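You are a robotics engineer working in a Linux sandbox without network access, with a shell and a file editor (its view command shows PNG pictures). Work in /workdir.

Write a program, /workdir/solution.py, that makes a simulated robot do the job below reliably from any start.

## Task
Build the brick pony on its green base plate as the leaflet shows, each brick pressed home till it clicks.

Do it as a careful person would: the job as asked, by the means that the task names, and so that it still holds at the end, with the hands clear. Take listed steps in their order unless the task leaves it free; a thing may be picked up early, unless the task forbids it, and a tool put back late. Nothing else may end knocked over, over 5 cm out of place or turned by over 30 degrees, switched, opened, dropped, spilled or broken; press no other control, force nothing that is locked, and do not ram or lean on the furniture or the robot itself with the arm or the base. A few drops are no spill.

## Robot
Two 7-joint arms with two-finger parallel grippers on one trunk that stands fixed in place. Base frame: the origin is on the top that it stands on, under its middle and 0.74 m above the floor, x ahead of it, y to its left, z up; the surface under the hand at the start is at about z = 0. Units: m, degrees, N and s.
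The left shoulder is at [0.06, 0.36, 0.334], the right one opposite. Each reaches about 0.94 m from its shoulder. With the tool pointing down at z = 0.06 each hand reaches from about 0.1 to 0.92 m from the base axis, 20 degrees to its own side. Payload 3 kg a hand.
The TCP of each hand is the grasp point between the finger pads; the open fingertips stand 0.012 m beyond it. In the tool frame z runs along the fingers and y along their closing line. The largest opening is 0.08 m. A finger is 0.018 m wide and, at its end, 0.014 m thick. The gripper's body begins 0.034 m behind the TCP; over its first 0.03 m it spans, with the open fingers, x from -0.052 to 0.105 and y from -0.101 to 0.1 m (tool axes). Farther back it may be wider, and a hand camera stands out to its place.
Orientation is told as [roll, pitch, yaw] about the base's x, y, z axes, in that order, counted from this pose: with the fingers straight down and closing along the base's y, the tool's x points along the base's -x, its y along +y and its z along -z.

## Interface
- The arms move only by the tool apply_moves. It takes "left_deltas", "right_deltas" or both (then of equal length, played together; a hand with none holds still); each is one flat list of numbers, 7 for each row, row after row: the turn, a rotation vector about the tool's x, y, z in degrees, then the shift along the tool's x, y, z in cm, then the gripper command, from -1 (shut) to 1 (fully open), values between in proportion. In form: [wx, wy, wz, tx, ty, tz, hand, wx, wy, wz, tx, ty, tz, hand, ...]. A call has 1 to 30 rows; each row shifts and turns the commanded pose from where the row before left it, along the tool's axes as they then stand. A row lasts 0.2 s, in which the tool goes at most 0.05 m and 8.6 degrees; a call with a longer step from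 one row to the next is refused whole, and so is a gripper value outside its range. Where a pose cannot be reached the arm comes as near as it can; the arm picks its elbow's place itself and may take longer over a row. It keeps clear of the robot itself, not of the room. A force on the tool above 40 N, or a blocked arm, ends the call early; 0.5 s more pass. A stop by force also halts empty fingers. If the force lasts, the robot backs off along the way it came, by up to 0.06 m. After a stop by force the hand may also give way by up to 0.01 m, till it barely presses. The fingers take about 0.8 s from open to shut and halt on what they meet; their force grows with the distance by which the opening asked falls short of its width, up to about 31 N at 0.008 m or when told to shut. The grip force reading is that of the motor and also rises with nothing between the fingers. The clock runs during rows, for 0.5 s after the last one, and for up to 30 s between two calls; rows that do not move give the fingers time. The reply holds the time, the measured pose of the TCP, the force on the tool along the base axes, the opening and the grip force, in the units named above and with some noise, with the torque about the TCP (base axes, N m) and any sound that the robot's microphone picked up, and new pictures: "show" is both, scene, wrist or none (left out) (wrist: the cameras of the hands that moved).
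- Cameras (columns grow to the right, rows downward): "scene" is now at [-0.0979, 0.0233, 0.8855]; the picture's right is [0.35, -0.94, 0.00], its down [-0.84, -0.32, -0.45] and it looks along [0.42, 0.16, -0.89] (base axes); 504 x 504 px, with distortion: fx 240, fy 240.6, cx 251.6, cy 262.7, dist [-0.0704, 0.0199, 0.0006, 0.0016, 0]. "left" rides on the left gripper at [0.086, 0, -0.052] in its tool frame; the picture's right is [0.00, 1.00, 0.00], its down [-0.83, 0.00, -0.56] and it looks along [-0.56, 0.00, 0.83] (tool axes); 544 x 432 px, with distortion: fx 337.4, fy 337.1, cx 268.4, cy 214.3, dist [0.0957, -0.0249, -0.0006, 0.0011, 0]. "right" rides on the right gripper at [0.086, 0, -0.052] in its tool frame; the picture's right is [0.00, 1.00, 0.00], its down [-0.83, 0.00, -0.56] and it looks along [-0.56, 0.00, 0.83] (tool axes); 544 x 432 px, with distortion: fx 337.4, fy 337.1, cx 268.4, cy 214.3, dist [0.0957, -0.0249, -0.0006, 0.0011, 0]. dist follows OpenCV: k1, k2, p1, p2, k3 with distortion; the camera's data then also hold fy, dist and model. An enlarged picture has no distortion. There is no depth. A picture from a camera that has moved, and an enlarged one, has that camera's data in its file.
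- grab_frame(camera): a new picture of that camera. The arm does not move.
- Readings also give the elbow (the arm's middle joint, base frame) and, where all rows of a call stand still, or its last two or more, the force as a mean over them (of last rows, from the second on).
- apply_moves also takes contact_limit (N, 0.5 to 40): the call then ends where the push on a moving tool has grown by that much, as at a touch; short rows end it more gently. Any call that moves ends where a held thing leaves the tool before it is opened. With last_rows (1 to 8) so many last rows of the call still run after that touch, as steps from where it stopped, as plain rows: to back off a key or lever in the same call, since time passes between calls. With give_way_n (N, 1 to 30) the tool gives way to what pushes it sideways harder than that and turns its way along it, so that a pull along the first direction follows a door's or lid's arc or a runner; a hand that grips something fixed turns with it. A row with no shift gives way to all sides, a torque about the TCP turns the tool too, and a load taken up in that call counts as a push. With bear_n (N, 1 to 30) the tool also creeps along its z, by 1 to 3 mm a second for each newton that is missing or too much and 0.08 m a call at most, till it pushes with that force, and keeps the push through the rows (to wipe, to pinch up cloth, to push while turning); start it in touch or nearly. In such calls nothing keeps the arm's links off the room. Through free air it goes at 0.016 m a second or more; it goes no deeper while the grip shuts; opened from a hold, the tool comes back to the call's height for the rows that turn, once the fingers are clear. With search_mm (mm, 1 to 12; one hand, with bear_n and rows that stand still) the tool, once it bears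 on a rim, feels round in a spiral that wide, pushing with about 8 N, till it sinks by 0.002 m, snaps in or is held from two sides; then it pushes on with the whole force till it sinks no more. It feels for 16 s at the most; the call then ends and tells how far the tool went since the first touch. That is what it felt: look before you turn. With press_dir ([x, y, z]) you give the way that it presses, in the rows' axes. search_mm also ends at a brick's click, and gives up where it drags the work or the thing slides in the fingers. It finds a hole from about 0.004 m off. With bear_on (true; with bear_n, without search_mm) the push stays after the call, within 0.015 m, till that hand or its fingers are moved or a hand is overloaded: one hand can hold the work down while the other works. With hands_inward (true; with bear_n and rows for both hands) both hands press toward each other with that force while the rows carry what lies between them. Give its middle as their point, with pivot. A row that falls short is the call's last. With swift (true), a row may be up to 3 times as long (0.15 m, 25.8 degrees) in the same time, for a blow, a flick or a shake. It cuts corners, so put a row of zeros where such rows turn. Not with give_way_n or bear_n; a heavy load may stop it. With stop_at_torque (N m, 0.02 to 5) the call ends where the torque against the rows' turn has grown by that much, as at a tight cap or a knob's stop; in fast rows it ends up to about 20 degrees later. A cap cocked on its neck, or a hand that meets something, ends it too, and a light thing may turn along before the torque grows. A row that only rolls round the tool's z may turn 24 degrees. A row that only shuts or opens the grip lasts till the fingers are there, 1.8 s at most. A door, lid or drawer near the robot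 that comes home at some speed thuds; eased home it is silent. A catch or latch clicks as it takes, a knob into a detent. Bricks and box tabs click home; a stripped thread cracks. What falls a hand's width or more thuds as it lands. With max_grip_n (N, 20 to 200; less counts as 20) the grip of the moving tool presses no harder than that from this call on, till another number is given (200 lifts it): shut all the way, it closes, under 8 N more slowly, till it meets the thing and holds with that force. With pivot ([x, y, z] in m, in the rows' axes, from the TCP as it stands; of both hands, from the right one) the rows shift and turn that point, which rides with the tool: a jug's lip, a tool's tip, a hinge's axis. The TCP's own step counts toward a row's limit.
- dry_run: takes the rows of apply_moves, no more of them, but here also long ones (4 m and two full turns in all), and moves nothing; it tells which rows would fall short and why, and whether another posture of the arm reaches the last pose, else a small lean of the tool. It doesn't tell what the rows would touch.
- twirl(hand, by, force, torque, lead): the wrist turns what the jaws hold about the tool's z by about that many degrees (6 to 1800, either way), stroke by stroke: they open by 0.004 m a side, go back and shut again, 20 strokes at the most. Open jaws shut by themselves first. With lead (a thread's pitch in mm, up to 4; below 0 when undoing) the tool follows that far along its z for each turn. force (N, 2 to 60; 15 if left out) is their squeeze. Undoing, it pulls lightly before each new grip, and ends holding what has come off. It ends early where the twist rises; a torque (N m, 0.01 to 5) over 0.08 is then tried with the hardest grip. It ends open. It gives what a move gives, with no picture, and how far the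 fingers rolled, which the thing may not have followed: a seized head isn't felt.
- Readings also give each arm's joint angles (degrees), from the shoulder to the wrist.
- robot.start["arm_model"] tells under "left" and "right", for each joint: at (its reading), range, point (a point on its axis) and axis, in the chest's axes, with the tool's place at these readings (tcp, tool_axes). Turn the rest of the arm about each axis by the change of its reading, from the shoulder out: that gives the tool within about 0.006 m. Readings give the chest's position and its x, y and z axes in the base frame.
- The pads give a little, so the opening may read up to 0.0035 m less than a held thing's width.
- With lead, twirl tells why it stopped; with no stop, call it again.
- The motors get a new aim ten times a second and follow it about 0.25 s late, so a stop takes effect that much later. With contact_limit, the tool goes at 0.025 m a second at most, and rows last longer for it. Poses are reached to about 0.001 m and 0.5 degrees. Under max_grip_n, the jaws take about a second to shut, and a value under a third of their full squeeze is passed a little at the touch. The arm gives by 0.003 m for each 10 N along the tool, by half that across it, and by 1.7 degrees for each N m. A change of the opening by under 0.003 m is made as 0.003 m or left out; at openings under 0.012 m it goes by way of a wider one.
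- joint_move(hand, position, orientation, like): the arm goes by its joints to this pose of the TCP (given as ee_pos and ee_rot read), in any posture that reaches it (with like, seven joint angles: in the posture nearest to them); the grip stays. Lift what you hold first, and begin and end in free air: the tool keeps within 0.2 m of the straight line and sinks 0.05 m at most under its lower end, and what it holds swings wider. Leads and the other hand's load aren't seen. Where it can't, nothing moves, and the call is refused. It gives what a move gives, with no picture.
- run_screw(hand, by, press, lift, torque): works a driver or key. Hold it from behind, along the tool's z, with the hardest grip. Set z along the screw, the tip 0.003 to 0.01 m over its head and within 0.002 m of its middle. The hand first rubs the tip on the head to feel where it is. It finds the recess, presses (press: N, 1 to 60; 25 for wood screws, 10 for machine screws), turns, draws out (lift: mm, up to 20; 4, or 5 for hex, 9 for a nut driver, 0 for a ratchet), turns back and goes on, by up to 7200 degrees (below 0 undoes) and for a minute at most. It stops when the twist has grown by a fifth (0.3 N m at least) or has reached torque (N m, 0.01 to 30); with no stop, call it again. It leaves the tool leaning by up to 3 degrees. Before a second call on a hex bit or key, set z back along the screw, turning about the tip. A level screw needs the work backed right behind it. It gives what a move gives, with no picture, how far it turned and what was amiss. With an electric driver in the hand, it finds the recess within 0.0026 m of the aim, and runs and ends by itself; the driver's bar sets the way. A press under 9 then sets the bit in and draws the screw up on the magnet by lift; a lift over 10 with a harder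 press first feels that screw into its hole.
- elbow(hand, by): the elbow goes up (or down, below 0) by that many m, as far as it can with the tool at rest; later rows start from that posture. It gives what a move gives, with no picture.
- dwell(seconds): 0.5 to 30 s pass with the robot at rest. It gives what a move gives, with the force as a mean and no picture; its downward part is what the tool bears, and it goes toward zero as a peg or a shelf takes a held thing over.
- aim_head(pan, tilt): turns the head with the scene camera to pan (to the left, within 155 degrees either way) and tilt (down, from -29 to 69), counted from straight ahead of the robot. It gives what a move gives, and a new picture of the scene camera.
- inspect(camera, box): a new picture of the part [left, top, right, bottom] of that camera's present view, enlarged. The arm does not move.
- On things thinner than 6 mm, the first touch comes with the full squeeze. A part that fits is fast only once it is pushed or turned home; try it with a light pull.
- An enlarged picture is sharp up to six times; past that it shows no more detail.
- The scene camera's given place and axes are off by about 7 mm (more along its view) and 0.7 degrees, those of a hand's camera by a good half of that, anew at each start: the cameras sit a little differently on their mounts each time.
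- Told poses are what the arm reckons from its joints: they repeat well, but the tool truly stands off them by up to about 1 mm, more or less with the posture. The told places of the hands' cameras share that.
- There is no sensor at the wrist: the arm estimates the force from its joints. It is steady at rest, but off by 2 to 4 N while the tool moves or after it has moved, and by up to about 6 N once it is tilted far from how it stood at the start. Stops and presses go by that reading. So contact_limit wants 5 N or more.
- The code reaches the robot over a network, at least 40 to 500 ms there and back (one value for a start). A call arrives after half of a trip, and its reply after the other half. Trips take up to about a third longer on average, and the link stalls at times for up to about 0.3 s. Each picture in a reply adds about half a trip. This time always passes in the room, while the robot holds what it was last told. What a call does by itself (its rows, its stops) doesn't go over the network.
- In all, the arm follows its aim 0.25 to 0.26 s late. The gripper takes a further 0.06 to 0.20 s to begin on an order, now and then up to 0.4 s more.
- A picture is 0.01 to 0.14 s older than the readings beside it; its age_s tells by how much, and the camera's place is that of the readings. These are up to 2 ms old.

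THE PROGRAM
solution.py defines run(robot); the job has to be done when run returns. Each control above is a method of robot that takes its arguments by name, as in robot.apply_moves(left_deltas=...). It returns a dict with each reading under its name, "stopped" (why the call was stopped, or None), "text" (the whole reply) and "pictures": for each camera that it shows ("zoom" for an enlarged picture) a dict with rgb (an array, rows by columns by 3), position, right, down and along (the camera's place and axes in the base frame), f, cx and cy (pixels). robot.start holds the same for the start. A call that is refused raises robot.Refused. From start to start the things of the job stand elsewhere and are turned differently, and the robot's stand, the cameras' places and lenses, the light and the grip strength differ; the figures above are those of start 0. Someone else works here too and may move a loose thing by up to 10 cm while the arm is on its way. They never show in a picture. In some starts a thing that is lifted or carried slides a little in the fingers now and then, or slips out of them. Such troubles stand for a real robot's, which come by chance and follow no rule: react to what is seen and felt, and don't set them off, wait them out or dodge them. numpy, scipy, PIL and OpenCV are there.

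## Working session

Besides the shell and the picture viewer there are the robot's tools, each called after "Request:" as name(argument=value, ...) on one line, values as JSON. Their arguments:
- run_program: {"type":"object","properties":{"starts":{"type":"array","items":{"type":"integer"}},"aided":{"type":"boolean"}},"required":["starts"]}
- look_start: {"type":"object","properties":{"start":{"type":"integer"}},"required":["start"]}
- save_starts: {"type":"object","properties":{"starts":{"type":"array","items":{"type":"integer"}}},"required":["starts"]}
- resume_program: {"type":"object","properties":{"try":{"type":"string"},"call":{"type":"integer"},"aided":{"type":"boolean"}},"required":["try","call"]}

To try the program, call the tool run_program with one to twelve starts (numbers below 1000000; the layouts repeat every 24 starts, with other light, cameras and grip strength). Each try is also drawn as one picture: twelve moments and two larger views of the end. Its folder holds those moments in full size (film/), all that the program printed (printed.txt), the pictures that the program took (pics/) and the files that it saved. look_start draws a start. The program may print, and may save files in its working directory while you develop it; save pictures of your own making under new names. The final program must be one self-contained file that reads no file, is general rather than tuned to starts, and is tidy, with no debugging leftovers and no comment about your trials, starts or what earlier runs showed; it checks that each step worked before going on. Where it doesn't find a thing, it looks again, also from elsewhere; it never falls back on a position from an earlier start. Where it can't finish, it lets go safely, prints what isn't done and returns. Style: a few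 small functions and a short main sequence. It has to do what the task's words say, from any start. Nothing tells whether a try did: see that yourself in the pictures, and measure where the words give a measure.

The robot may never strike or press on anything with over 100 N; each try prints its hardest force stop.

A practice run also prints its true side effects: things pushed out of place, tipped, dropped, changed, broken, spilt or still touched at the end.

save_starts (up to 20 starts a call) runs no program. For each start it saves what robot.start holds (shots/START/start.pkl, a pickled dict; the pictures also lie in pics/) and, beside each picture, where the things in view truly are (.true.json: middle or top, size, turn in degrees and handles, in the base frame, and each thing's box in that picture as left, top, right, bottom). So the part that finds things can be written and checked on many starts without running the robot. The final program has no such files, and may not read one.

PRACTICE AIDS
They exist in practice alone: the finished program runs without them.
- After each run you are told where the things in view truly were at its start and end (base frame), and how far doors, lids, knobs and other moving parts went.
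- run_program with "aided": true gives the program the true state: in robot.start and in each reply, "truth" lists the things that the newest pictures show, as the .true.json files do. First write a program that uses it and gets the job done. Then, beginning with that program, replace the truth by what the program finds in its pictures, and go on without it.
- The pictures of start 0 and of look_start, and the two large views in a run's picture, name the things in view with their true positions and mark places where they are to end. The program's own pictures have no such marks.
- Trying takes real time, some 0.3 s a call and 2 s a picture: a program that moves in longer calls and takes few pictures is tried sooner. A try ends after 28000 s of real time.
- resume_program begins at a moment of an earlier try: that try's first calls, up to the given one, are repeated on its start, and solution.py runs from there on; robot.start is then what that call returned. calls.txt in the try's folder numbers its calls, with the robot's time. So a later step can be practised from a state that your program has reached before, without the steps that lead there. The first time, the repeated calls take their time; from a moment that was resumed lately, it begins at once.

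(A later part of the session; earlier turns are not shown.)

Request:
run_program(starts=[0,1,2,3,4,5,6,7,8,9,10,11])

```text
start 0: the program ran to its end; ended at 36 s after 26 calls; force stops 0; side effects: none; picture: runs/009_start0/film.png
truly, at the start (base frame, m): green base plate middle [0.072, 0.21, 0.005], turned 1.0 degrees; orange round brick middle [0.4, 0.135, 0.012], turned -102.0 degrees; red round brick middle [0.465, 0.188, 0.012], turned -171.0 degrees; brown two-by-two brick middle [0.288, 0.391, 0.012], turned -32.0 degrees; brown two-by-two brick middle [0.278, 0.461, 0.012], turned -43.0 degrees; white two-by-two brick middle [0.16, -0.012, 0.012], turned 124.0 degrees; white two-by-two brick middle [0.198, -0.201, 0.012], turned 48.0 degrees; white two-by-six brick middle [0.184, 0.078, 0.012], turned 80.0 degrees; white two-by-three brick middle [0.302, 0.279, 0.012], turned 128.0 degrees; blue two-by-two brick middle [0.26, 0.081, 0.012], turned -58.0 degrees; white two-by-two brick middle [0.464, 0.346, 0.012], turned -8.0 degrees; pink two-by-two sloped brick middle [0.3, 0.64, 0.012], turned 67.0 degrees; yellow two-by-two building tile middle [0.37, 0.027, 0.003], turned -171.0 degrees; white two-by-two brick middle [0.374, 0.229, 0.012], turned 58.0 degrees; pink two-by-two sloped brick middle [0.424, 0.422, 0.012], turned -2.0 degrees; white one-by-two brick middle [0.373, 0.602, 0.012], turned -2.0 degrees
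truly, at the end (base frame, m): green base plate middle [0.072, 0.21, 0.005], turned 1.0 degrees; orange round brick middle [0.4, 0.135, 0.012], turned -102.0 degrees; red round brick middle [0.465, 0.188, 0.012], turned -171.0 degrees; brown two-by-two brick middle [0.288, 0.391, 0.012], turned -32.0 degrees; white two-by-two brick middle [0.16, -0.012, 0.012], turned 124.0 degrees; white two-by-two brick middle [0.198, -0.201, 0.012], turned 48.0 degrees; white two-by-six brick middle [0.184, 0.078, 0.012], turned 80.0 degrees; white two-by-three brick middle [0.302, 0.279, 0.012], turned 128.0 degrees; blue two-by-two brick middle [0.26, 0.081, 0.012], turned -58.0 degrees; white two-by-two brick middle [0.464, 0.346, 0.012], turned -8.0 degrees; yellow two-by-two building tile middle [0.37, 0.027, 0.003], turned -171.0 degrees; white two-by-two brick middle [0.374, 0.229, 0.012], turned 58.0 degrees; pink two-by-two sloped brick middle [0.424, 0.422, 0.012], turned -2.0 degrees; white two-by-two sloped brick middle [0.107, -0.072, 0.012], turned -44.0 degrees; pink two-by-two building plate middle [0.338, -0.055, 0.005], turned -82.0 degrees; white round brick middle [0.387, 0.298, 0.012], turned -172.0 degrees

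start 1: the program ran to its end; ended at 44 s after 26 calls; force stops 0; side effects: none; picture: runs/009_start1/film.png
truly, at the start (base frame, m): green base plate middle [0.304, 0.082, 0.005], turned 78.0 degrees; red round brick middle [0.427, -0.011, 0.012], turned -46.0 degrees; brown two-by-two brick middle [0.115, 0.131, 0.012], turned 125.0 degrees; brown two-by-two brick middle [0.367, 0.257, 0.012], turned 109.0 degrees; white two-by-two brick middle [0.226, -0.065, 0.012], turned -22.0 degrees; white two-by-two brick middle [0.392, -0.07, 0.012], turned -147.0 degrees; white two-by-six brick middle [0.188, -0.213, 0.012], turned 134.0 degrees; white two-by-three brick middle [0.177, 0.222, 0.012], turned -5.0 degrees; blue two-by-two brick middle [0.316, -0.091, 0.012], turned 92.0 degrees; white two-by-two brick middle [0.488, 0.474, 0.012], turned -16.0 degrees; pink two-by-two sloped brick middle [0.173, 0.292, 0.012], turned -25.0 degrees; yellow two-by-two building tile middle [0.422, -0.29, 0.003], turned 141.0 degrees; white two-by-two brick middle [0.284, 0.375, 0.012], turned -35.0 degrees; white two-by-three brick middle [0.497, 0.381, 0.012], turned -157.0 degrees; pink two-by-two sloped brick middle [0.404, 0.34, 0.012], turned 64.0 degrees; white one-by-two brick middle [0.236, 0.268, 0.012], turned 167.0 degrees
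truly, at the end (base frame, m): green base plate middle [0.304, 0.082, 0.005], turned 78.0 degrees; orange round brick middle [0.174, 0.416, 0.012], turned 45.0 degrees; red round brick middle [0.427, -0.011, 0.012], turned -46.0 degrees; brown two-by-two brick middle [0.115, 0.131, 0.012], turned 125.0 degrees; brown two-by-two brick middle [0.367, 0.257, 0.012], turned 109.0 degrees; white two-by-two brick middle [0.226, -0.065, 0.012], turned -22.0 degrees; white two-by-two brick middle [0.392, -0.07, 0.012], turned -147.0 degrees; white two-by-six brick middle [0.188, -0.213, 0.012], turned 134.0 degrees; white two-by-three brick middle [0.177, 0.222, 0.012], turned -5.0 degrees; blue two-by-two brick middle [0.316, -0.091, 0.012], turned 92.0 degrees; white two-by-two brick middle [0.488, 0.474, 0.012], turned -16.0 degrees; pink two-by-two sloped brick middle [0.173, 0.292, 0.012], turned -25.0 degrees; yellow two-by-two building tile middle [0.422, -0.29, 0.003], turned 141.0 degrees; white two-by-two brick middle [0.284, 0.375, 0.012], turned -35.0 degrees; white two-by-three brick middle [0.497, 0.381, 0.012], turned -157.0 degrees; pink two-by-two sloped brick middle [0.404, 0.34, 0.012], turned 64.0 degrees

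start 2: the program ran to its end; ended at 35 s after 26 calls; force stops 0; side effects: none; picture: runs/009_start2/film.png
truly, at the start (base frame, m): green base plate middle [0.398, -0.106, 0.005], turned 16.0 degrees; orange round brick middle [0.474, 0.049, 0.012], turned -33.0 degrees; red round brick middle [0.254, -0.101, 0.012], turned 36.0 degrees; brown two-by-two brick middle [0.393, 0.115, 0.012], turned -36.0 degrees; brown two-by-two brick middle [0.367, 0.176, 0.012], turned -141.0 degrees; white two-by-two brick middle [0.196, -0.255, 0.012], turned 126.0 degrees; white two-by-two brick middle [0.432, -0.228, 0.012], turned -46.0 degrees; white two-by-six brick middle [0.24, -0.173, 0.012], turned -169.0 degrees; white two-by-three brick middle [0.334, 0.315, 0.012], turned 14.0 degrees; blue two-by-two brick middle [0.177, 0.004, 0.012], turned -61.0 degrees; white two-by-two brick middle [0.467, 0.229, 0.012], turned 40.0 degrees; pink two-by-two sloped brick middle [0.203, 0.186, 0.012], turned -48.0 degrees; yellow two-by-two building tile middle [0.415, -0.342, 0.003], turned -144.0 degrees; white two-by-two brick middle [0.06, 0.138, 0.012], turned 53.0 degrees; white two-by-three brick middle [0.295, 0.1, 0.012], turned -23.0 degrees; pink two-by-two sloped brick middle [0.299, 0.221, 0.012], turned 113.0 degrees
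truly, at the end (base frame, m): green base plate middle [0.398, -0.106, 0.005], turned 16.0 degrees; orange round brick middle [0.474, 0.049, 0.012], turned -33.0 degrees; red round brick middle [0.254, -0.101, 0.012], turned 36.0 degrees; brown two-by-two brick middle [0.393, 0.115, 0.012], turned -36.0 degrees; brown two-by-two brick middle [0.367, 0.176, 0.012], turned -141.0 degrees; white two-by-two brick middle [0.196, -0.255, 0.012], turned 126.0 degrees; white two-by-two brick middle [0.432, -0.228, 0.012], turned -46.0 degrees; white two-by-six brick middle [0.24, -0.173, 0.012], turned -169.0 degrees; white two-by-three brick middle [0.334, 0.315, 0.012], turned 14.0 degrees; blue two-by-two brick middle [0.177, 0.004, 0.012], turned -61.0 degrees; white two-by-two brick middle [0.467, 0.229, 0.012], turned 40.0 degrees; pink two-by-two sloped brick middle [0.203, 0.186, 0.012], turned -48.0 degrees; yellow two-by-two building tile middle [0.415, -0.342, 0.003], turned -144.0 degrees; white two-by-two brick middle [0.06, 0.138, 0.012], turned 53.0 degrees; white two-by-three brick middle [0.295, 0.1, 0.012], turned -23.0 degrees; pink two-by-two sloped brick middle [0.299, 0.221, 0.012], turned 113.0 degrees

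start 3: the program ran to its end; ended at 34 s after 26 calls; force stops 0; side effects: none; picture: runs/009_start3/film.png
truly, at the start (base frame, m): green base plate middle [0.408, -0.104, 0.005], turned -5.0 degrees; orange round brick middle [0.391, 0.379, 0.012], turned 69.0 degrees; red round brick middle [0.136, 0.048, 0.012], turned 61.0 degrees; brown two-by-two brick middle [0.347, 0.488, 0.012], turned -114.0 degrees; brown two-by-two brick middle [0.372, 0.059, 0.012], turned 12.0 degrees; white two-by-two brick middle [0.014, -0.151, 0.012], turned -3.0 degrees; white two-by-two brick middle [0.128, -0.147, 0.012], turned 71.0 degrees; white two-by-six brick middle [0.228, 0.061, 0.012], turned 169.0 degrees; white two-by-three brick middle [0.105, 0.187, 0.012], turned -11.0 degrees; blue two-by-two brick middle [0.275, -0.021, 0.012], turned 101.0 degrees; white two-by-two brick middle [0.464, 0.206, 0.012], turned 132.0 degrees; yellow two-by-two building tile middle [0.267, -0.075, 0.003], turned 64.0 degrees; white two-by-two brick middle [0.219, 0.338, 0.012], turned 13.0 degrees; white two-by-three brick middle [0.323, 0.433, 0.012], turned 0.0 degrees; pink two-by-two sloped brick middle [0.475, 0.36, 0.012], turned -17.0 degrees; white one-by-two brick middle [0.379, 0.233, 0.012], turned 78.0 degrees
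truly, at the end (base frame, m): green base plate middle [0.408, -0.104, 0.005], turned -5.0 degrees; orange round brick middle [0.391, 0.379, 0.012], turned 69.0 degrees; red round brick middle [0.136, 0.048, 0.012], turned 61.0 degrees; brown two-by-two brick middle [0.347, 0.488, 0.012], turned -114.0 degrees; brown two-by-two brick middle [0.372, 0.059, 0.012], turned 12.0 degrees; white two-by-two brick middle [0.014, -0.151, 0.012], turned -3.0 degrees; white two-by-two brick middle [0.128, -0.147, 0.012], turned 71.0 degrees; white two-by-six brick middle [0.228, 0.061, 0.012], turned 169.0 degrees; white two-by-three brick middle [0.105, 0.187, 0.012], turned -11.0 degrees; blue two-by-two brick middle [0.275, -0.021, 0.012], turned 101.0 degrees; white two-by-two brick middle [0.464, 0.206, 0.012], turned 132.0 degrees; pink two-by-two sloped brick middle [0.16, 0.439, 0.012], turned -78.0 degrees; yellow two-by-two building tile middle [0.267, -0.075, 0.003], turned 64.0 degrees; white two-by-two brick middle [0.219, 0.338, 0.012], turned 13.0 degrees; white two-by-three brick middle [0.323, 0.433, 0.012], turned 0.0 degrees; pink two-by-two sloped brick middle [0.475, 0.36, 0.012], turned -17.0 degrees

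start 4: the program ran to its end; ended at 39 s after 26 calls; force stops 0; side effects: none; picture: runs/009_start4/film.png
truly, at the start (base frame, m): green base plate middle [0.297, -0.187, 0.005], turned -78.0 degrees; orange round brick middle [0.45, 0.111, 0.012], turned -92.0 degrees; red round brick middle [0.24, -0.061, 0.012], turned 167.0 degrees; brown two-by-two brick middle [0.182, 0.086, 0.012], turned 165.0 degrees; brown two-by-two brick middle [0.241, 0.307, 0.012], turned 29.0 degrees; white two-by-two brick middle [0.307, -0.449, 0.012], turned 81.0 degrees; white two-by-two brick middle [0.175, -0.361, 0.012], turned 124.0 degrees; white two-by-three brick middle [0.304, -0.04, 0.012], turned -142.0 degrees; blue two-by-two brick middle [0.282, -0.546, 0.012], turned -161.0 degrees; white two-by-two brick middle [0.361, 0.313, 0.012], turned -112.0 degrees; pink two-by-two sloped brick middle [0.308, -0.322, 0.012], turned -6.0 degrees; yellow two-by-two building tile middle [0.438, -0.158, 0.003], turned -172.0 degrees; white two-by-two brick middle [0.455, -0.036, 0.012], turned -59.0 degrees; white two-by-three brick middle [0.355, 0.048, 0.012], turned -171.0 degrees; pink two-by-two sloped brick middle [0.07, -0.131, 0.012], turned 112.0 degrees; white one-by-two brick middle [0.387, 0.128, 0.012], turned 25.0 degrees
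truly, at the end (base frame, m): green base plate middle [0.297, -0.187, 0.005], turned -78.0 degrees; orange round brick middle [0.45, 0.111, 0.012], turned -92.0 degrees; red round brick middle [0.24, -0.061, 0.012], turned 167.0 degrees; brown two-by-two brick middle [0.182, 0.086, 0.012], turned 165.0 degrees; brown two-by-two brick middle [0.241, 0.307, 0.012], turned 29.0 degrees; white two-by-two brick middle [0.307, -0.449, 0.012], turned 81.0 degrees; white two-by-two brick middle [0.175, -0.361, 0.012], turned 124.0 degrees; white two-by-three brick middle [0.304, -0.04, 0.012], turned -142.0 degrees; blue two-by-two brick middle [0.282, -0.546, 0.012], turned -161.0 degrees; white two-by-two brick middle [0.361, 0.313, 0.012], turned -112.0 degrees; pink two-by-two sloped brick middle [0.308, -0.322, 0.012], turned -6.0 degrees; yellow two-by-two building tile middle [0.438, -0.158, 0.003], turned -172.0 degrees; white two-by-two brick middle [0.455, -0.036, 0.012], turned -59.0 degrees; white two-by-three brick middle [0.355, 0.048, 0.012], turned -171.0 degrees; pink two-by-two sloped brick middle [0.07, -0.131, 0.012], turned 112.0 degrees; white one-by-two brick middle [0.387, 0.128, 0.012], turned 25.0 degrees

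start 5: the program ran to its end; ended at 36 s after 26 calls; force stops 0; side effects: none; picture: runs/009_start5/film.png
truly, at the start (base frame, m): green base plate middle [0.255, -0.028, 0.005], turned -63.0 degrees; orange round brick middle [0.476, 0.098, 0.012], turned -18.0 degrees; red round brick middle [0.366, 0.474, 0.012], turned -21.0 degrees; brown two-by-two brick middle [0.232, 0.178, 0.012], turned 45.0 degrees; brown two-by-two brick middle [0.441, 0.27, 0.012], turned 78.0 degrees; white two-by-two brick middle [0.405, -0.277, 0.012], turned 114.0 degrees; white two-by-two brick middle [0.308, -0.25, 0.012], turned 22.0 degrees; white two-by-six brick middle [0.251, -0.356, 0.012], turned 92.0 degrees; white two-by-three brick middle [0.369, 0.039, 0.012], turned 82.0 degrees; blue two-by-two brick middle [0.424, -0.207, 0.012], turned -58.0 degrees; white two-by-two brick middle [0.456, 0.004, 0.012], turned 174.0 degrees; pink two-by-two sloped brick middle [0.222, -0.264, 0.012], turned 22.0 degrees; yellow two-by-two building tile middle [0.337, -0.47, 0.003], turned 147.0 degrees; white two-by-two brick middle [0.496, 0.378, 0.012], turned -72.0 degrees; pink two-by-two sloped brick middle [0.085, -0.025, 0.012], turned -83.0 degrees; white one-by-two brick middle [0.403, 0.131, 0.012], turned -138.0 degrees
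truly, at the end (base frame, m): green base plate middle [0.255, -0.028, 0.005], turned -63.0 degrees; orange round brick middle [0.476, 0.098, 0.012], turned -18.0 degrees; red round brick middle [0.366, 0.474, 0.012], turned -21.0 degrees; brown two-by-two brick middle [0.232, 0.178, 0.012], turned 45.0 degrees; brown two-by-two brick middle [0.441, 0.27, 0.012], turned 78.0 degrees; white two-by-two brick middle [0.405, -0.277, 0.012], turned 114.0 degrees; white two-by-two brick middle [0.308, -0.25, 0.012], turned 22.0 degrees; white two-by-six brick middle [0.251, -0.356, 0.012], turned 92.0 degrees; white two-by-three brick middle [0.369, 0.039, 0.012], turned 82.0 degrees; blue two-by-two brick middle [0.424, -0.207, 0.012], turned -58.0 degrees; white two-by-two brick middle [0.456, 0.004, 0.012], turned 174.0 degrees; pink two-by-two sloped brick middle [0.222, -0.264, 0.012], turned 22.0 degrees; yellow two-by-two building tile middle [0.337, -0.47, 0.003], turned 147.0 degrees; white two-by-two brick middle [0.496, 0.378, 0.012], turned -72.0 degrees; pink two-by-two sloped brick middle [0.085, -0.025, 0.012], turned -83.0 degrees; white one-by-two brick middle [0.403, 0.131, 0.012], turned -138.0 degrees

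start 6: the program ran to its end; ended at 50 s after 26 calls; force stops 0; side effects: none; picture: runs/009_start6/film.png
truly, at the start (base frame, m): green base plate middle [0.306, 0.141, 0.005], turned -92.0 degrees; orange round brick middle [0.235, 0.329, 0.012], turned -8.0 degrees; brown two-by-two brick middle [0.432, 0.059, 0.012], turned 96.0 degrees; white two-by-two brick middle [0.198, -0.285, 0.012], turned 116.0 degrees; white two-by-two brick middle [0.31, -0.266, 0.012], turned -163.0 degrees; white two-by-six brick middle [0.399, -0.185, 0.012], turned 23.0 degrees; white two-by-three brick middle [0.326, 0.415, 0.012], turned 34.0 degrees; blue two-by-two brick middle [0.263, -0.194, 0.012], turned -10.0 degrees; pink two-by-two sloped brick middle [0.283, -0.013, 0.012], turned 71.0 degrees; yellow two-by-two building tile middle [0.33, -0.101, 0.003], turned 82.0 degrees; white two-by-two brick middle [0.079, 0.14, 0.012], turned -115.0 degrees; white two-by-three brick middle [0.409, 0.144, 0.012], turned 77.0 degrees; pink two-by-two sloped brick middle [0.192, 0.153, 0.012], turned -130.0 degrees; white one-by-two brick middle [0.424, 0.4, 0.012], turned 79.0 degrees; white two-by-two sloped brick middle [0.161, -0.188, 0.012], turned -37.0 degrees; pink two-by-two building plate middle [0.434, -0.003, 0.005], turned 90.0 degrees
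truly, at the end (base frame, m): green base plate middle [0.306, 0.141, 0.005], turned -92.0 degrees; orange round brick middle [0.235, 0.329, 0.012], turned -8.0 degrees; brown two-by-two brick middle [0.432, 0.059, 0.012], turned 96.0 degrees; white two-by-two brick middle [0.198, -0.285, 0.012], turned 116.0 degrees; white two-by-two brick middle [0.31, -0.266, 0.012], turned -163.0 degrees; white two-by-six brick middle [0.399, -0.185, 0.012], turned 23.0 degrees; white two-by-three brick middle [0.326, 0.415, 0.012], turned 34.0 degrees; blue two-by-two brick middle [0.263, -0.194, 0.012], turned -10.0 degrees; white two-by-two brick middle [0.214, 0.383, 0.012], turned -88.0 degrees; pink two-by-two sloped brick middle [0.283, -0.013, 0.012], turned 71.0 degrees; yellow two-by-two building tile middle [0.33, -0.101, 0.003], turned 82.0 degrees; white two-by-two brick middle [0.079, 0.14, 0.012], turned -115.0 degrees; white two-by-three brick middle [0.409, 0.144, 0.012], turned 77.0 degrees; pink two-by-two sloped brick middle [0.192, 0.153, 0.012], turned -130.0 degrees; white one-by-two brick middle [0.424, 0.4, 0.012], turned 79.0 degrees; white two-by-two sloped brick middle [0.161, -0.188, 0.012], turned -37.0 degrees

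start 7: the program ran to its end; ended at 39 s after 26 calls; force stops 0; side effects: none; picture: runs/009_start7/film.png
truly, at the start (base frame, m): green base plate middle [0.331, -0.252, 0.005], turned -96.0 degrees; orange round brick middle [0.436, 0.125, 0.012], turned -107.0 degrees; red round brick middle [0.094, -0.008, 0.012], turned -12.0 degrees; brown two-by-two brick middle [0.151, 0.154, 0.012], turned 57.0 degrees; brown two-by-two brick middle [0.321, 0.185, 0.012], turned -8.0 degrees; white two-by-two brick middle [0.043, -0.218, 0.012], turned 162.0 degrees; white two-by-six brick middle [0.197, -0.275, 0.012], turned 179.0 degrees; white two-by-three brick middle [0.218, 0.305, 0.012], turned 136.0 degrees; blue two-by-two brick middle [0.174, -0.364, 0.012], turned -93.0 degrees; white two-by-two brick middle [0.384, 0.081, 0.012], turned -175.0 degrees; pink two-by-two sloped brick middle [0.15, -0.091, 0.012], turned -5.0 degrees; yellow two-by-two building tile middle [0.189, -0.209, 0.003], turned 106.0 degrees; white two-by-two brick middle [0.374, 0.019, 0.012], turned 123.0 degrees; white two-by-three brick middle [0.216, -0.132, 0.012], turned -1.0 degrees; pink two-by-two sloped brick middle [0.419, -0.103, 0.012], turned -22.0 degrees; white one-by-two brick middle [0.282, 0.082, 0.012], turned 78.0 degrees
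truly, at the end (base frame, m): green base plate middle [0.331, -0.252, 0.005], turned -96.0 degrees; orange round brick middle [0.436, 0.125, 0.012], turned -107.0 degrees; red round brick middle [0.094, -0.008, 0.012], turned -12.0 degrees; brown two-by-two brick middle [0.151, 0.154, 0.012], turned 57.0 degrees; brown two-by-two brick middle [0.321, 0.185, 0.012], turned -8.0 degrees; white two-by-two brick middle [0.043, -0.218, 0.012], turned 162.0 degrees; white two-by-two brick middle [0.228, -0.598, 0.012], turned 13.0 degrees; white two-by-six brick middle [0.197, -0.275, 0.012], turned 179.0 degrees; white two-by-three brick middle [0.218, 0.305, 0.012], turned 136.0 degrees; blue two-by-two brick middle [0.174, -0.364, 0.012], turned -93.0 degrees; white two-by-two brick middle [0.384, 0.081, 0.012], turned -175.0 degrees; pink two-by-two sloped brick middle [0.15, -0.091, 0.012], turned -5.0 degrees; yellow two-by-two building tile middle [0.189, -0.209, 0.003], turned 106.0 degrees; white two-by-two brick middle [0.374, 0.019, 0.012], turned 123.0 degrees; white two-by-three brick middle [0.216, -0.132, 0.012], turned -1.0 degrees; pink two-by-two sloped brick middle [0.419, -0.103, 0.012], turned -22.0 degrees

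start 8: the program ran to its end; ended at 38 s after 26 calls; force stops 0; side effects: none; picture: runs/009_start8/film.png
truly, at the start (base frame, m): green base plate middle [0.377, 0.176, 0.005], turned -6.0 degrees; orange round brick middle [0.219, 0.359, 0.012], turned -14.0 degrees; red round brick middle [0.457, 0.319, 0.012], turned 100.0 degrees; brown two-by-two brick middle [0.232, 0.289, 0.012], turned -81.0 degrees; brown two-by-two brick middle [0.332, 0.504, 0.012], turned 162.0 degrees; white two-by-two brick middle [0.239, 0.122, 0.012], turned -50.0 degrees; white two-by-two brick middle [0.431, 0.043, 0.012], turned -26.0 degrees; white two-by-six brick middle [0.273, -0.092, 0.012], turned -110.0 degrees; white two-by-three brick middle [0.284, 0.595, 0.012], turned -48.0 degrees; blue two-by-two brick middle [0.112, -0.237, 0.012], turned -7.0 degrees; white two-by-two brick middle [0.174, 0.26, 0.012], turned -124.0 degrees; pink two-by-two sloped brick middle [0.388, 0.451, 0.012], turned -85.0 degrees; yellow two-by-two building tile middle [0.154, 0.097, 0.003], turned -39.0 degrees; white two-by-three brick middle [0.35, 0.075, 0.012], turned 179.0 degrees; pink two-by-two sloped brick middle [0.319, 0.316, 0.012], turned 36.0 degrees; white one-by-two brick middle [0.316, 0.262, 0.012], turned -172.0 degrees
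truly, at the end (base frame, m): green base plate middle [0.377, 0.176, 0.005], turned -6.0 degrees; orange round brick middle [0.219, 0.359, 0.012], turned -14.0 degrees; red round brick middle [0.457, 0.319, 0.012], turned 100.0 degrees; brown two-by-two brick middle [0.232, 0.289, 0.012], turned -81.0 degrees; brown two-by-two brick middle [0.332, 0.504, 0.012], turned 162.0 degrees; white two-by-two brick middle [0.239, 0.122, 0.012], turned -50.0 degrees; white two-by-two brick middle [0.431, 0.043, 0.012], turned -26.0 degrees; white two-by-six brick middle [0.273, -0.092, 0.012], turned -110.0 degrees; blue two-by-two brick middle [0.112, -0.237, 0.012], turned -7.0 degrees; white two-by-two brick middle [0.174, 0.26, 0.012], turned -124.0 degrees; pink two-by-two sloped brick middle [0.388, 0.451, 0.012], turned -85.0 degrees; yellow two-by-two building tile middle [0.154, 0.097, 0.003], turned -39.0 degrees; white two-by-two brick middle [0.254, 0.417, 0.012], turned 40.0 degrees; white two-by-three brick middle [0.35, 0.075, 0.012], turned 179.0 degrees; pink two-by-two sloped brick middle [0.319, 0.316, 0.012], turned 36.0 degrees; white one-by-two brick middle [0.316, 0.262, 0.012], turned -172.0 degrees

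start 9: the program ran to its end; ended at 35 s after 26 calls; force stops 0; side effects: none; picture: runs/009_start9/film.png
truly, at the start (base frame, m): green base plate middle [0.303, -0.113, 0.005], turned -180.0 degrees; orange round brick middle [0.437, -0.08, 0.012], turned 155.0 degrees; red round brick middle [0.461, 0.188, 0.012], turned -93.0 degrees; brown two-by-two brick middle [0.191, 0.07, 0.012], turned -124.0 degrees; brown two-by-two brick middle [0.262, 0.108, 0.012], turned -150.0 degrees; white two-by-two brick middle [0.08, -0.107, 0.012], turned 59.0 degrees; white two-by-two brick middle [0.294, -0.257, 0.012], turned -123.0 degrees; white two-by-six brick middle [0.353, -0.478, 0.012], turned -1.0 degrees; white two-by-three brick middle [0.108, -0.039, 0.012], turned 16.0 degrees; blue two-by-two brick middle [0.438, -0.243, 0.012], turned 152.0 degrees; white two-by-two brick middle [0.479, -0.143, 0.012], turned 24.0 degrees; pink two-by-two sloped brick middle [0.218, 0.224, 0.012], turned -153.0 degrees; yellow two-by-two building tile middle [0.226, -0.231, 0.003], turned 37.0 degrees; white two-by-two brick middle [0.395, 0.178, 0.012], turned -110.0 degrees; white two-by-three brick middle [0.331, 0.036, 0.012], turned 72.0 degrees; pink two-by-two sloped brick middle [0.131, 0.16, 0.012], turned 143.0 degrees
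truly, at the end (base frame, m): green base plate middle [0.303, -0.113, 0.005], turned -180.0 degrees; orange round brick middle [0.437, -0.08, 0.012], turned 155.0 degrees; red round brick middle [0.461, 0.188, 0.012], turned -93.0 degrees; brown two-by-two brick middle [0.191, 0.07, 0.012], turned -124.0 degrees; brown two-by-two brick middle [0.262, 0.108, 0.012], turned -150.0 degrees; white two-by-two brick middle [0.08, -0.107, 0.012], turned 59.0 degrees; white two-by-two brick middle [0.294, -0.257, 0.012], turned -123.0 degrees; white two-by-six brick middle [0.353, -0.478, 0.012], turned -1.0 degrees; white two-by-three brick middle [0.108, -0.039, 0.012], turned 16.0 degrees; blue two-by-two brick middle [0.438, -0.243, 0.012], turned 152.0 degrees; white two-by-two brick middle [0.479, -0.143, 0.012], turned 24.0 degrees; pink two-by-two sloped brick middle [0.218, 0.224, 0.012], turned -153.0 degrees; yellow two-by-two building tile middle [0.226, -0.231, 0.003], turned 37.0 degrees; white two-by-two brick middle [0.395, 0.178, 0.012], turned -110.0 degrees; white two-by-three brick middle [0.331, 0.036, 0.012], turned 72.0 degrees; pink two-by-two sloped brick middle [0.131, 0.16, 0.012], turned 143.0 degrees

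start 10: the program ran to its end; ended at 39 s after 26 calls; force stops 0; side effects: none; picture: runs/009_start10/film.png
truly, at the start (base frame, m): green base plate middle [0.396, -0.26, 0.005], turned 55.0 degrees; orange round brick middle [0.251, 0.272, 0.012], turned -93.0 degrees; red round brick middle [0.273, -0.043, 0.012], turned -13.0 degrees; brown two-by-two brick middle [0.387, 0.004, 0.012], turned 23.0 degrees; brown two-by-two brick middle [0.44, 0.242, 0.012], turned 51.0 degrees; white two-by-two brick middle [0.135, 0.057, 0.012], turned 78.0 degrees; white two-by-six brick middle [0.232, 0.017, 0.012], turned 170.0 degrees; white two-by-three brick middle [0.326, 0.213, 0.012], turned 26.0 degrees; blue two-by-two brick middle [0.311, -0.12, 0.012], turned -24.0 degrees; white two-by-two brick middle [0.392, 0.407, 0.012], turned 142.0 degrees; pink two-by-two sloped brick middle [0.319, 0.088, 0.012], turned 175.0 degrees; yellow two-by-two building tile middle [0.2, 0.125, 0.003], turned 21.0 degrees; white two-by-two brick middle [0.195, 0.191, 0.012], turned -36.0 degrees; white two-by-three brick middle [0.322, 0.337, 0.012], turned -78.0 degrees; pink two-by-two sloped brick middle [0.48, 0.143, 0.012], turned 51.0 degrees; white one-by-two brick middle [0.252, 0.388, 0.012], turned 111.0 degrees
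truly, at the end (base frame, m): green base plate middle [0.396, -0.26, 0.005], turned 55.0 degrees; orange round brick middle [0.251, 0.272, 0.012], turned -93.0 degrees; red round brick middle [0.273, -0.043, 0.012], turned -13.0 degrees; brown two-by-two brick middle [0.387, 0.004, 0.012], turned 23.0 degrees; brown two-by-two brick middle [0.44, 0.242, 0.012], turned 51.0 degrees; white two-by-two brick middle [0.135, 0.057, 0.012], turned 78.0 degrees; white two-by-two brick middle [0.147, -0.432, 0.012], turned 152.0 degrees; white two-by-six brick middle [0.232, 0.017, 0.012], turned 170.0 degrees; white two-by-three brick middle [0.326, 0.213, 0.012], turned 26.0 degrees; blue two-by-two brick middle [0.311, -0.12, 0.012], turned -24.0 degrees; white two-by-two brick middle [0.392, 0.407, 0.012], turned 142.0 degrees; pink two-by-two sloped brick middle [0.319, 0.088, 0.012], turned 175.0 degrees; yellow two-by-two building tile middle [0.2, 0.125, 0.003], turned 21.0 degrees; white two-by-two brick middle [0.195, 0.191, 0.012], turned -36.0 degrees; white two-by-three brick middle [0.322, 0.337, 0.012], turned -78.0 degrees; pink two-by-two sloped brick middle [0.48, 0.143, 0.012], turned 51.0 degrees

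start 11: the program ran to its end; ended at 46 s after 26 calls; force stops 0; side effects: none; picture: runs/009_start11/film.png
truly, at the start (base frame, m): green base plate middle [0.188, 0.164, 0.005], turned 22.0 degrees; orange round brick middle [0.271, -0.103, 0.012], turned 169.0 degrees; red round brick middle [0.492, 0.255, 0.012], turned 77.0 degrees; brown two-by-two brick middle [0.344, 0.183, 0.012], turned 90.0 degrees; brown two-by-two brick middle [0.356, 0.092, 0.012], turned -172.0 degrees; white two-by-two brick middle [0.207, -0.448, 0.012], turned -92.0 degrees; white two-by-two brick middle [0.218, -0.184, 0.012], turned 116.0 degrees; white two-by-six brick middle [0.422, -0.409, 0.012], turned -11.0 degrees; white two-by-three brick middle [0.412, 0.019, 0.012], turned 59.0 degrees; blue two-by-two brick middle [0.347, -0.285, 0.012], turned -122.0 degrees; white two-by-two brick middle [0.329, 0.359, 0.012], turned -57.0 degrees; yellow two-by-two building tile middle [0.22, -0.258, 0.003], turned 53.0 degrees; white two-by-two brick middle [0.214, 0.351, 0.012], turned 134.0 degrees; white two-by-three brick middle [0.11, -0.04, 0.012], turned 84.0 degrees; pink two-by-two sloped brick middle [0.476, 0.48, 0.012], turned -155.0 degrees; white one-by-two brick middle [0.442, 0.209, 0.012], turned -170.0 degrees
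truly, at the end (base frame, m): green base plate middle [0.188, 0.164, 0.005], turned 22.0 degrees; orange round brick middle [0.271, -0.103, 0.012], turned 169.0 degrees; red round brick middle [0.492, 0.255, 0.012], turned 77.0 degrees; brown two-by-two brick middle [0.344, 0.183, 0.012], turned 90.0 degrees; brown two-by-two brick middle [0.356, 0.092, 0.012], turned -172.0 degrees; white two-by-two brick middle [0.218, -0.184, 0.012], turned 116.0 degrees; white two-by-six brick middle [0.422, -0.409, 0.012], turned -11.0 degrees; white two-by-three brick middle [0.412, 0.019, 0.012], turned 59.0 degrees; blue two-by-two brick middle [0.347, -0.285, 0.012], turned -122.0 degrees; white two-by-two brick middle [0.329, 0.359, 0.012], turned -57.0 degrees; yellow two-by-two building tile middle [0.22, -0.258, 0.003], turned 53.0 degrees; white two-by-two brick middle [0.214, 0.351, 0.012], turned 134.0 degrees; white two-by-three brick middle [0.11, -0.04, 0.012], turned 84.0 degrees; pink two-by-two sloped brick middle [0.476, 0.48, 0.012], turned -155.0 degrees; white one-by-two brick middle [0.442, 0.209, 0.012], turned -170.0 degrees; white two-by-two sloped brick middle [0.359, -0.113, 0.012], turned 38.0 degrees
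```

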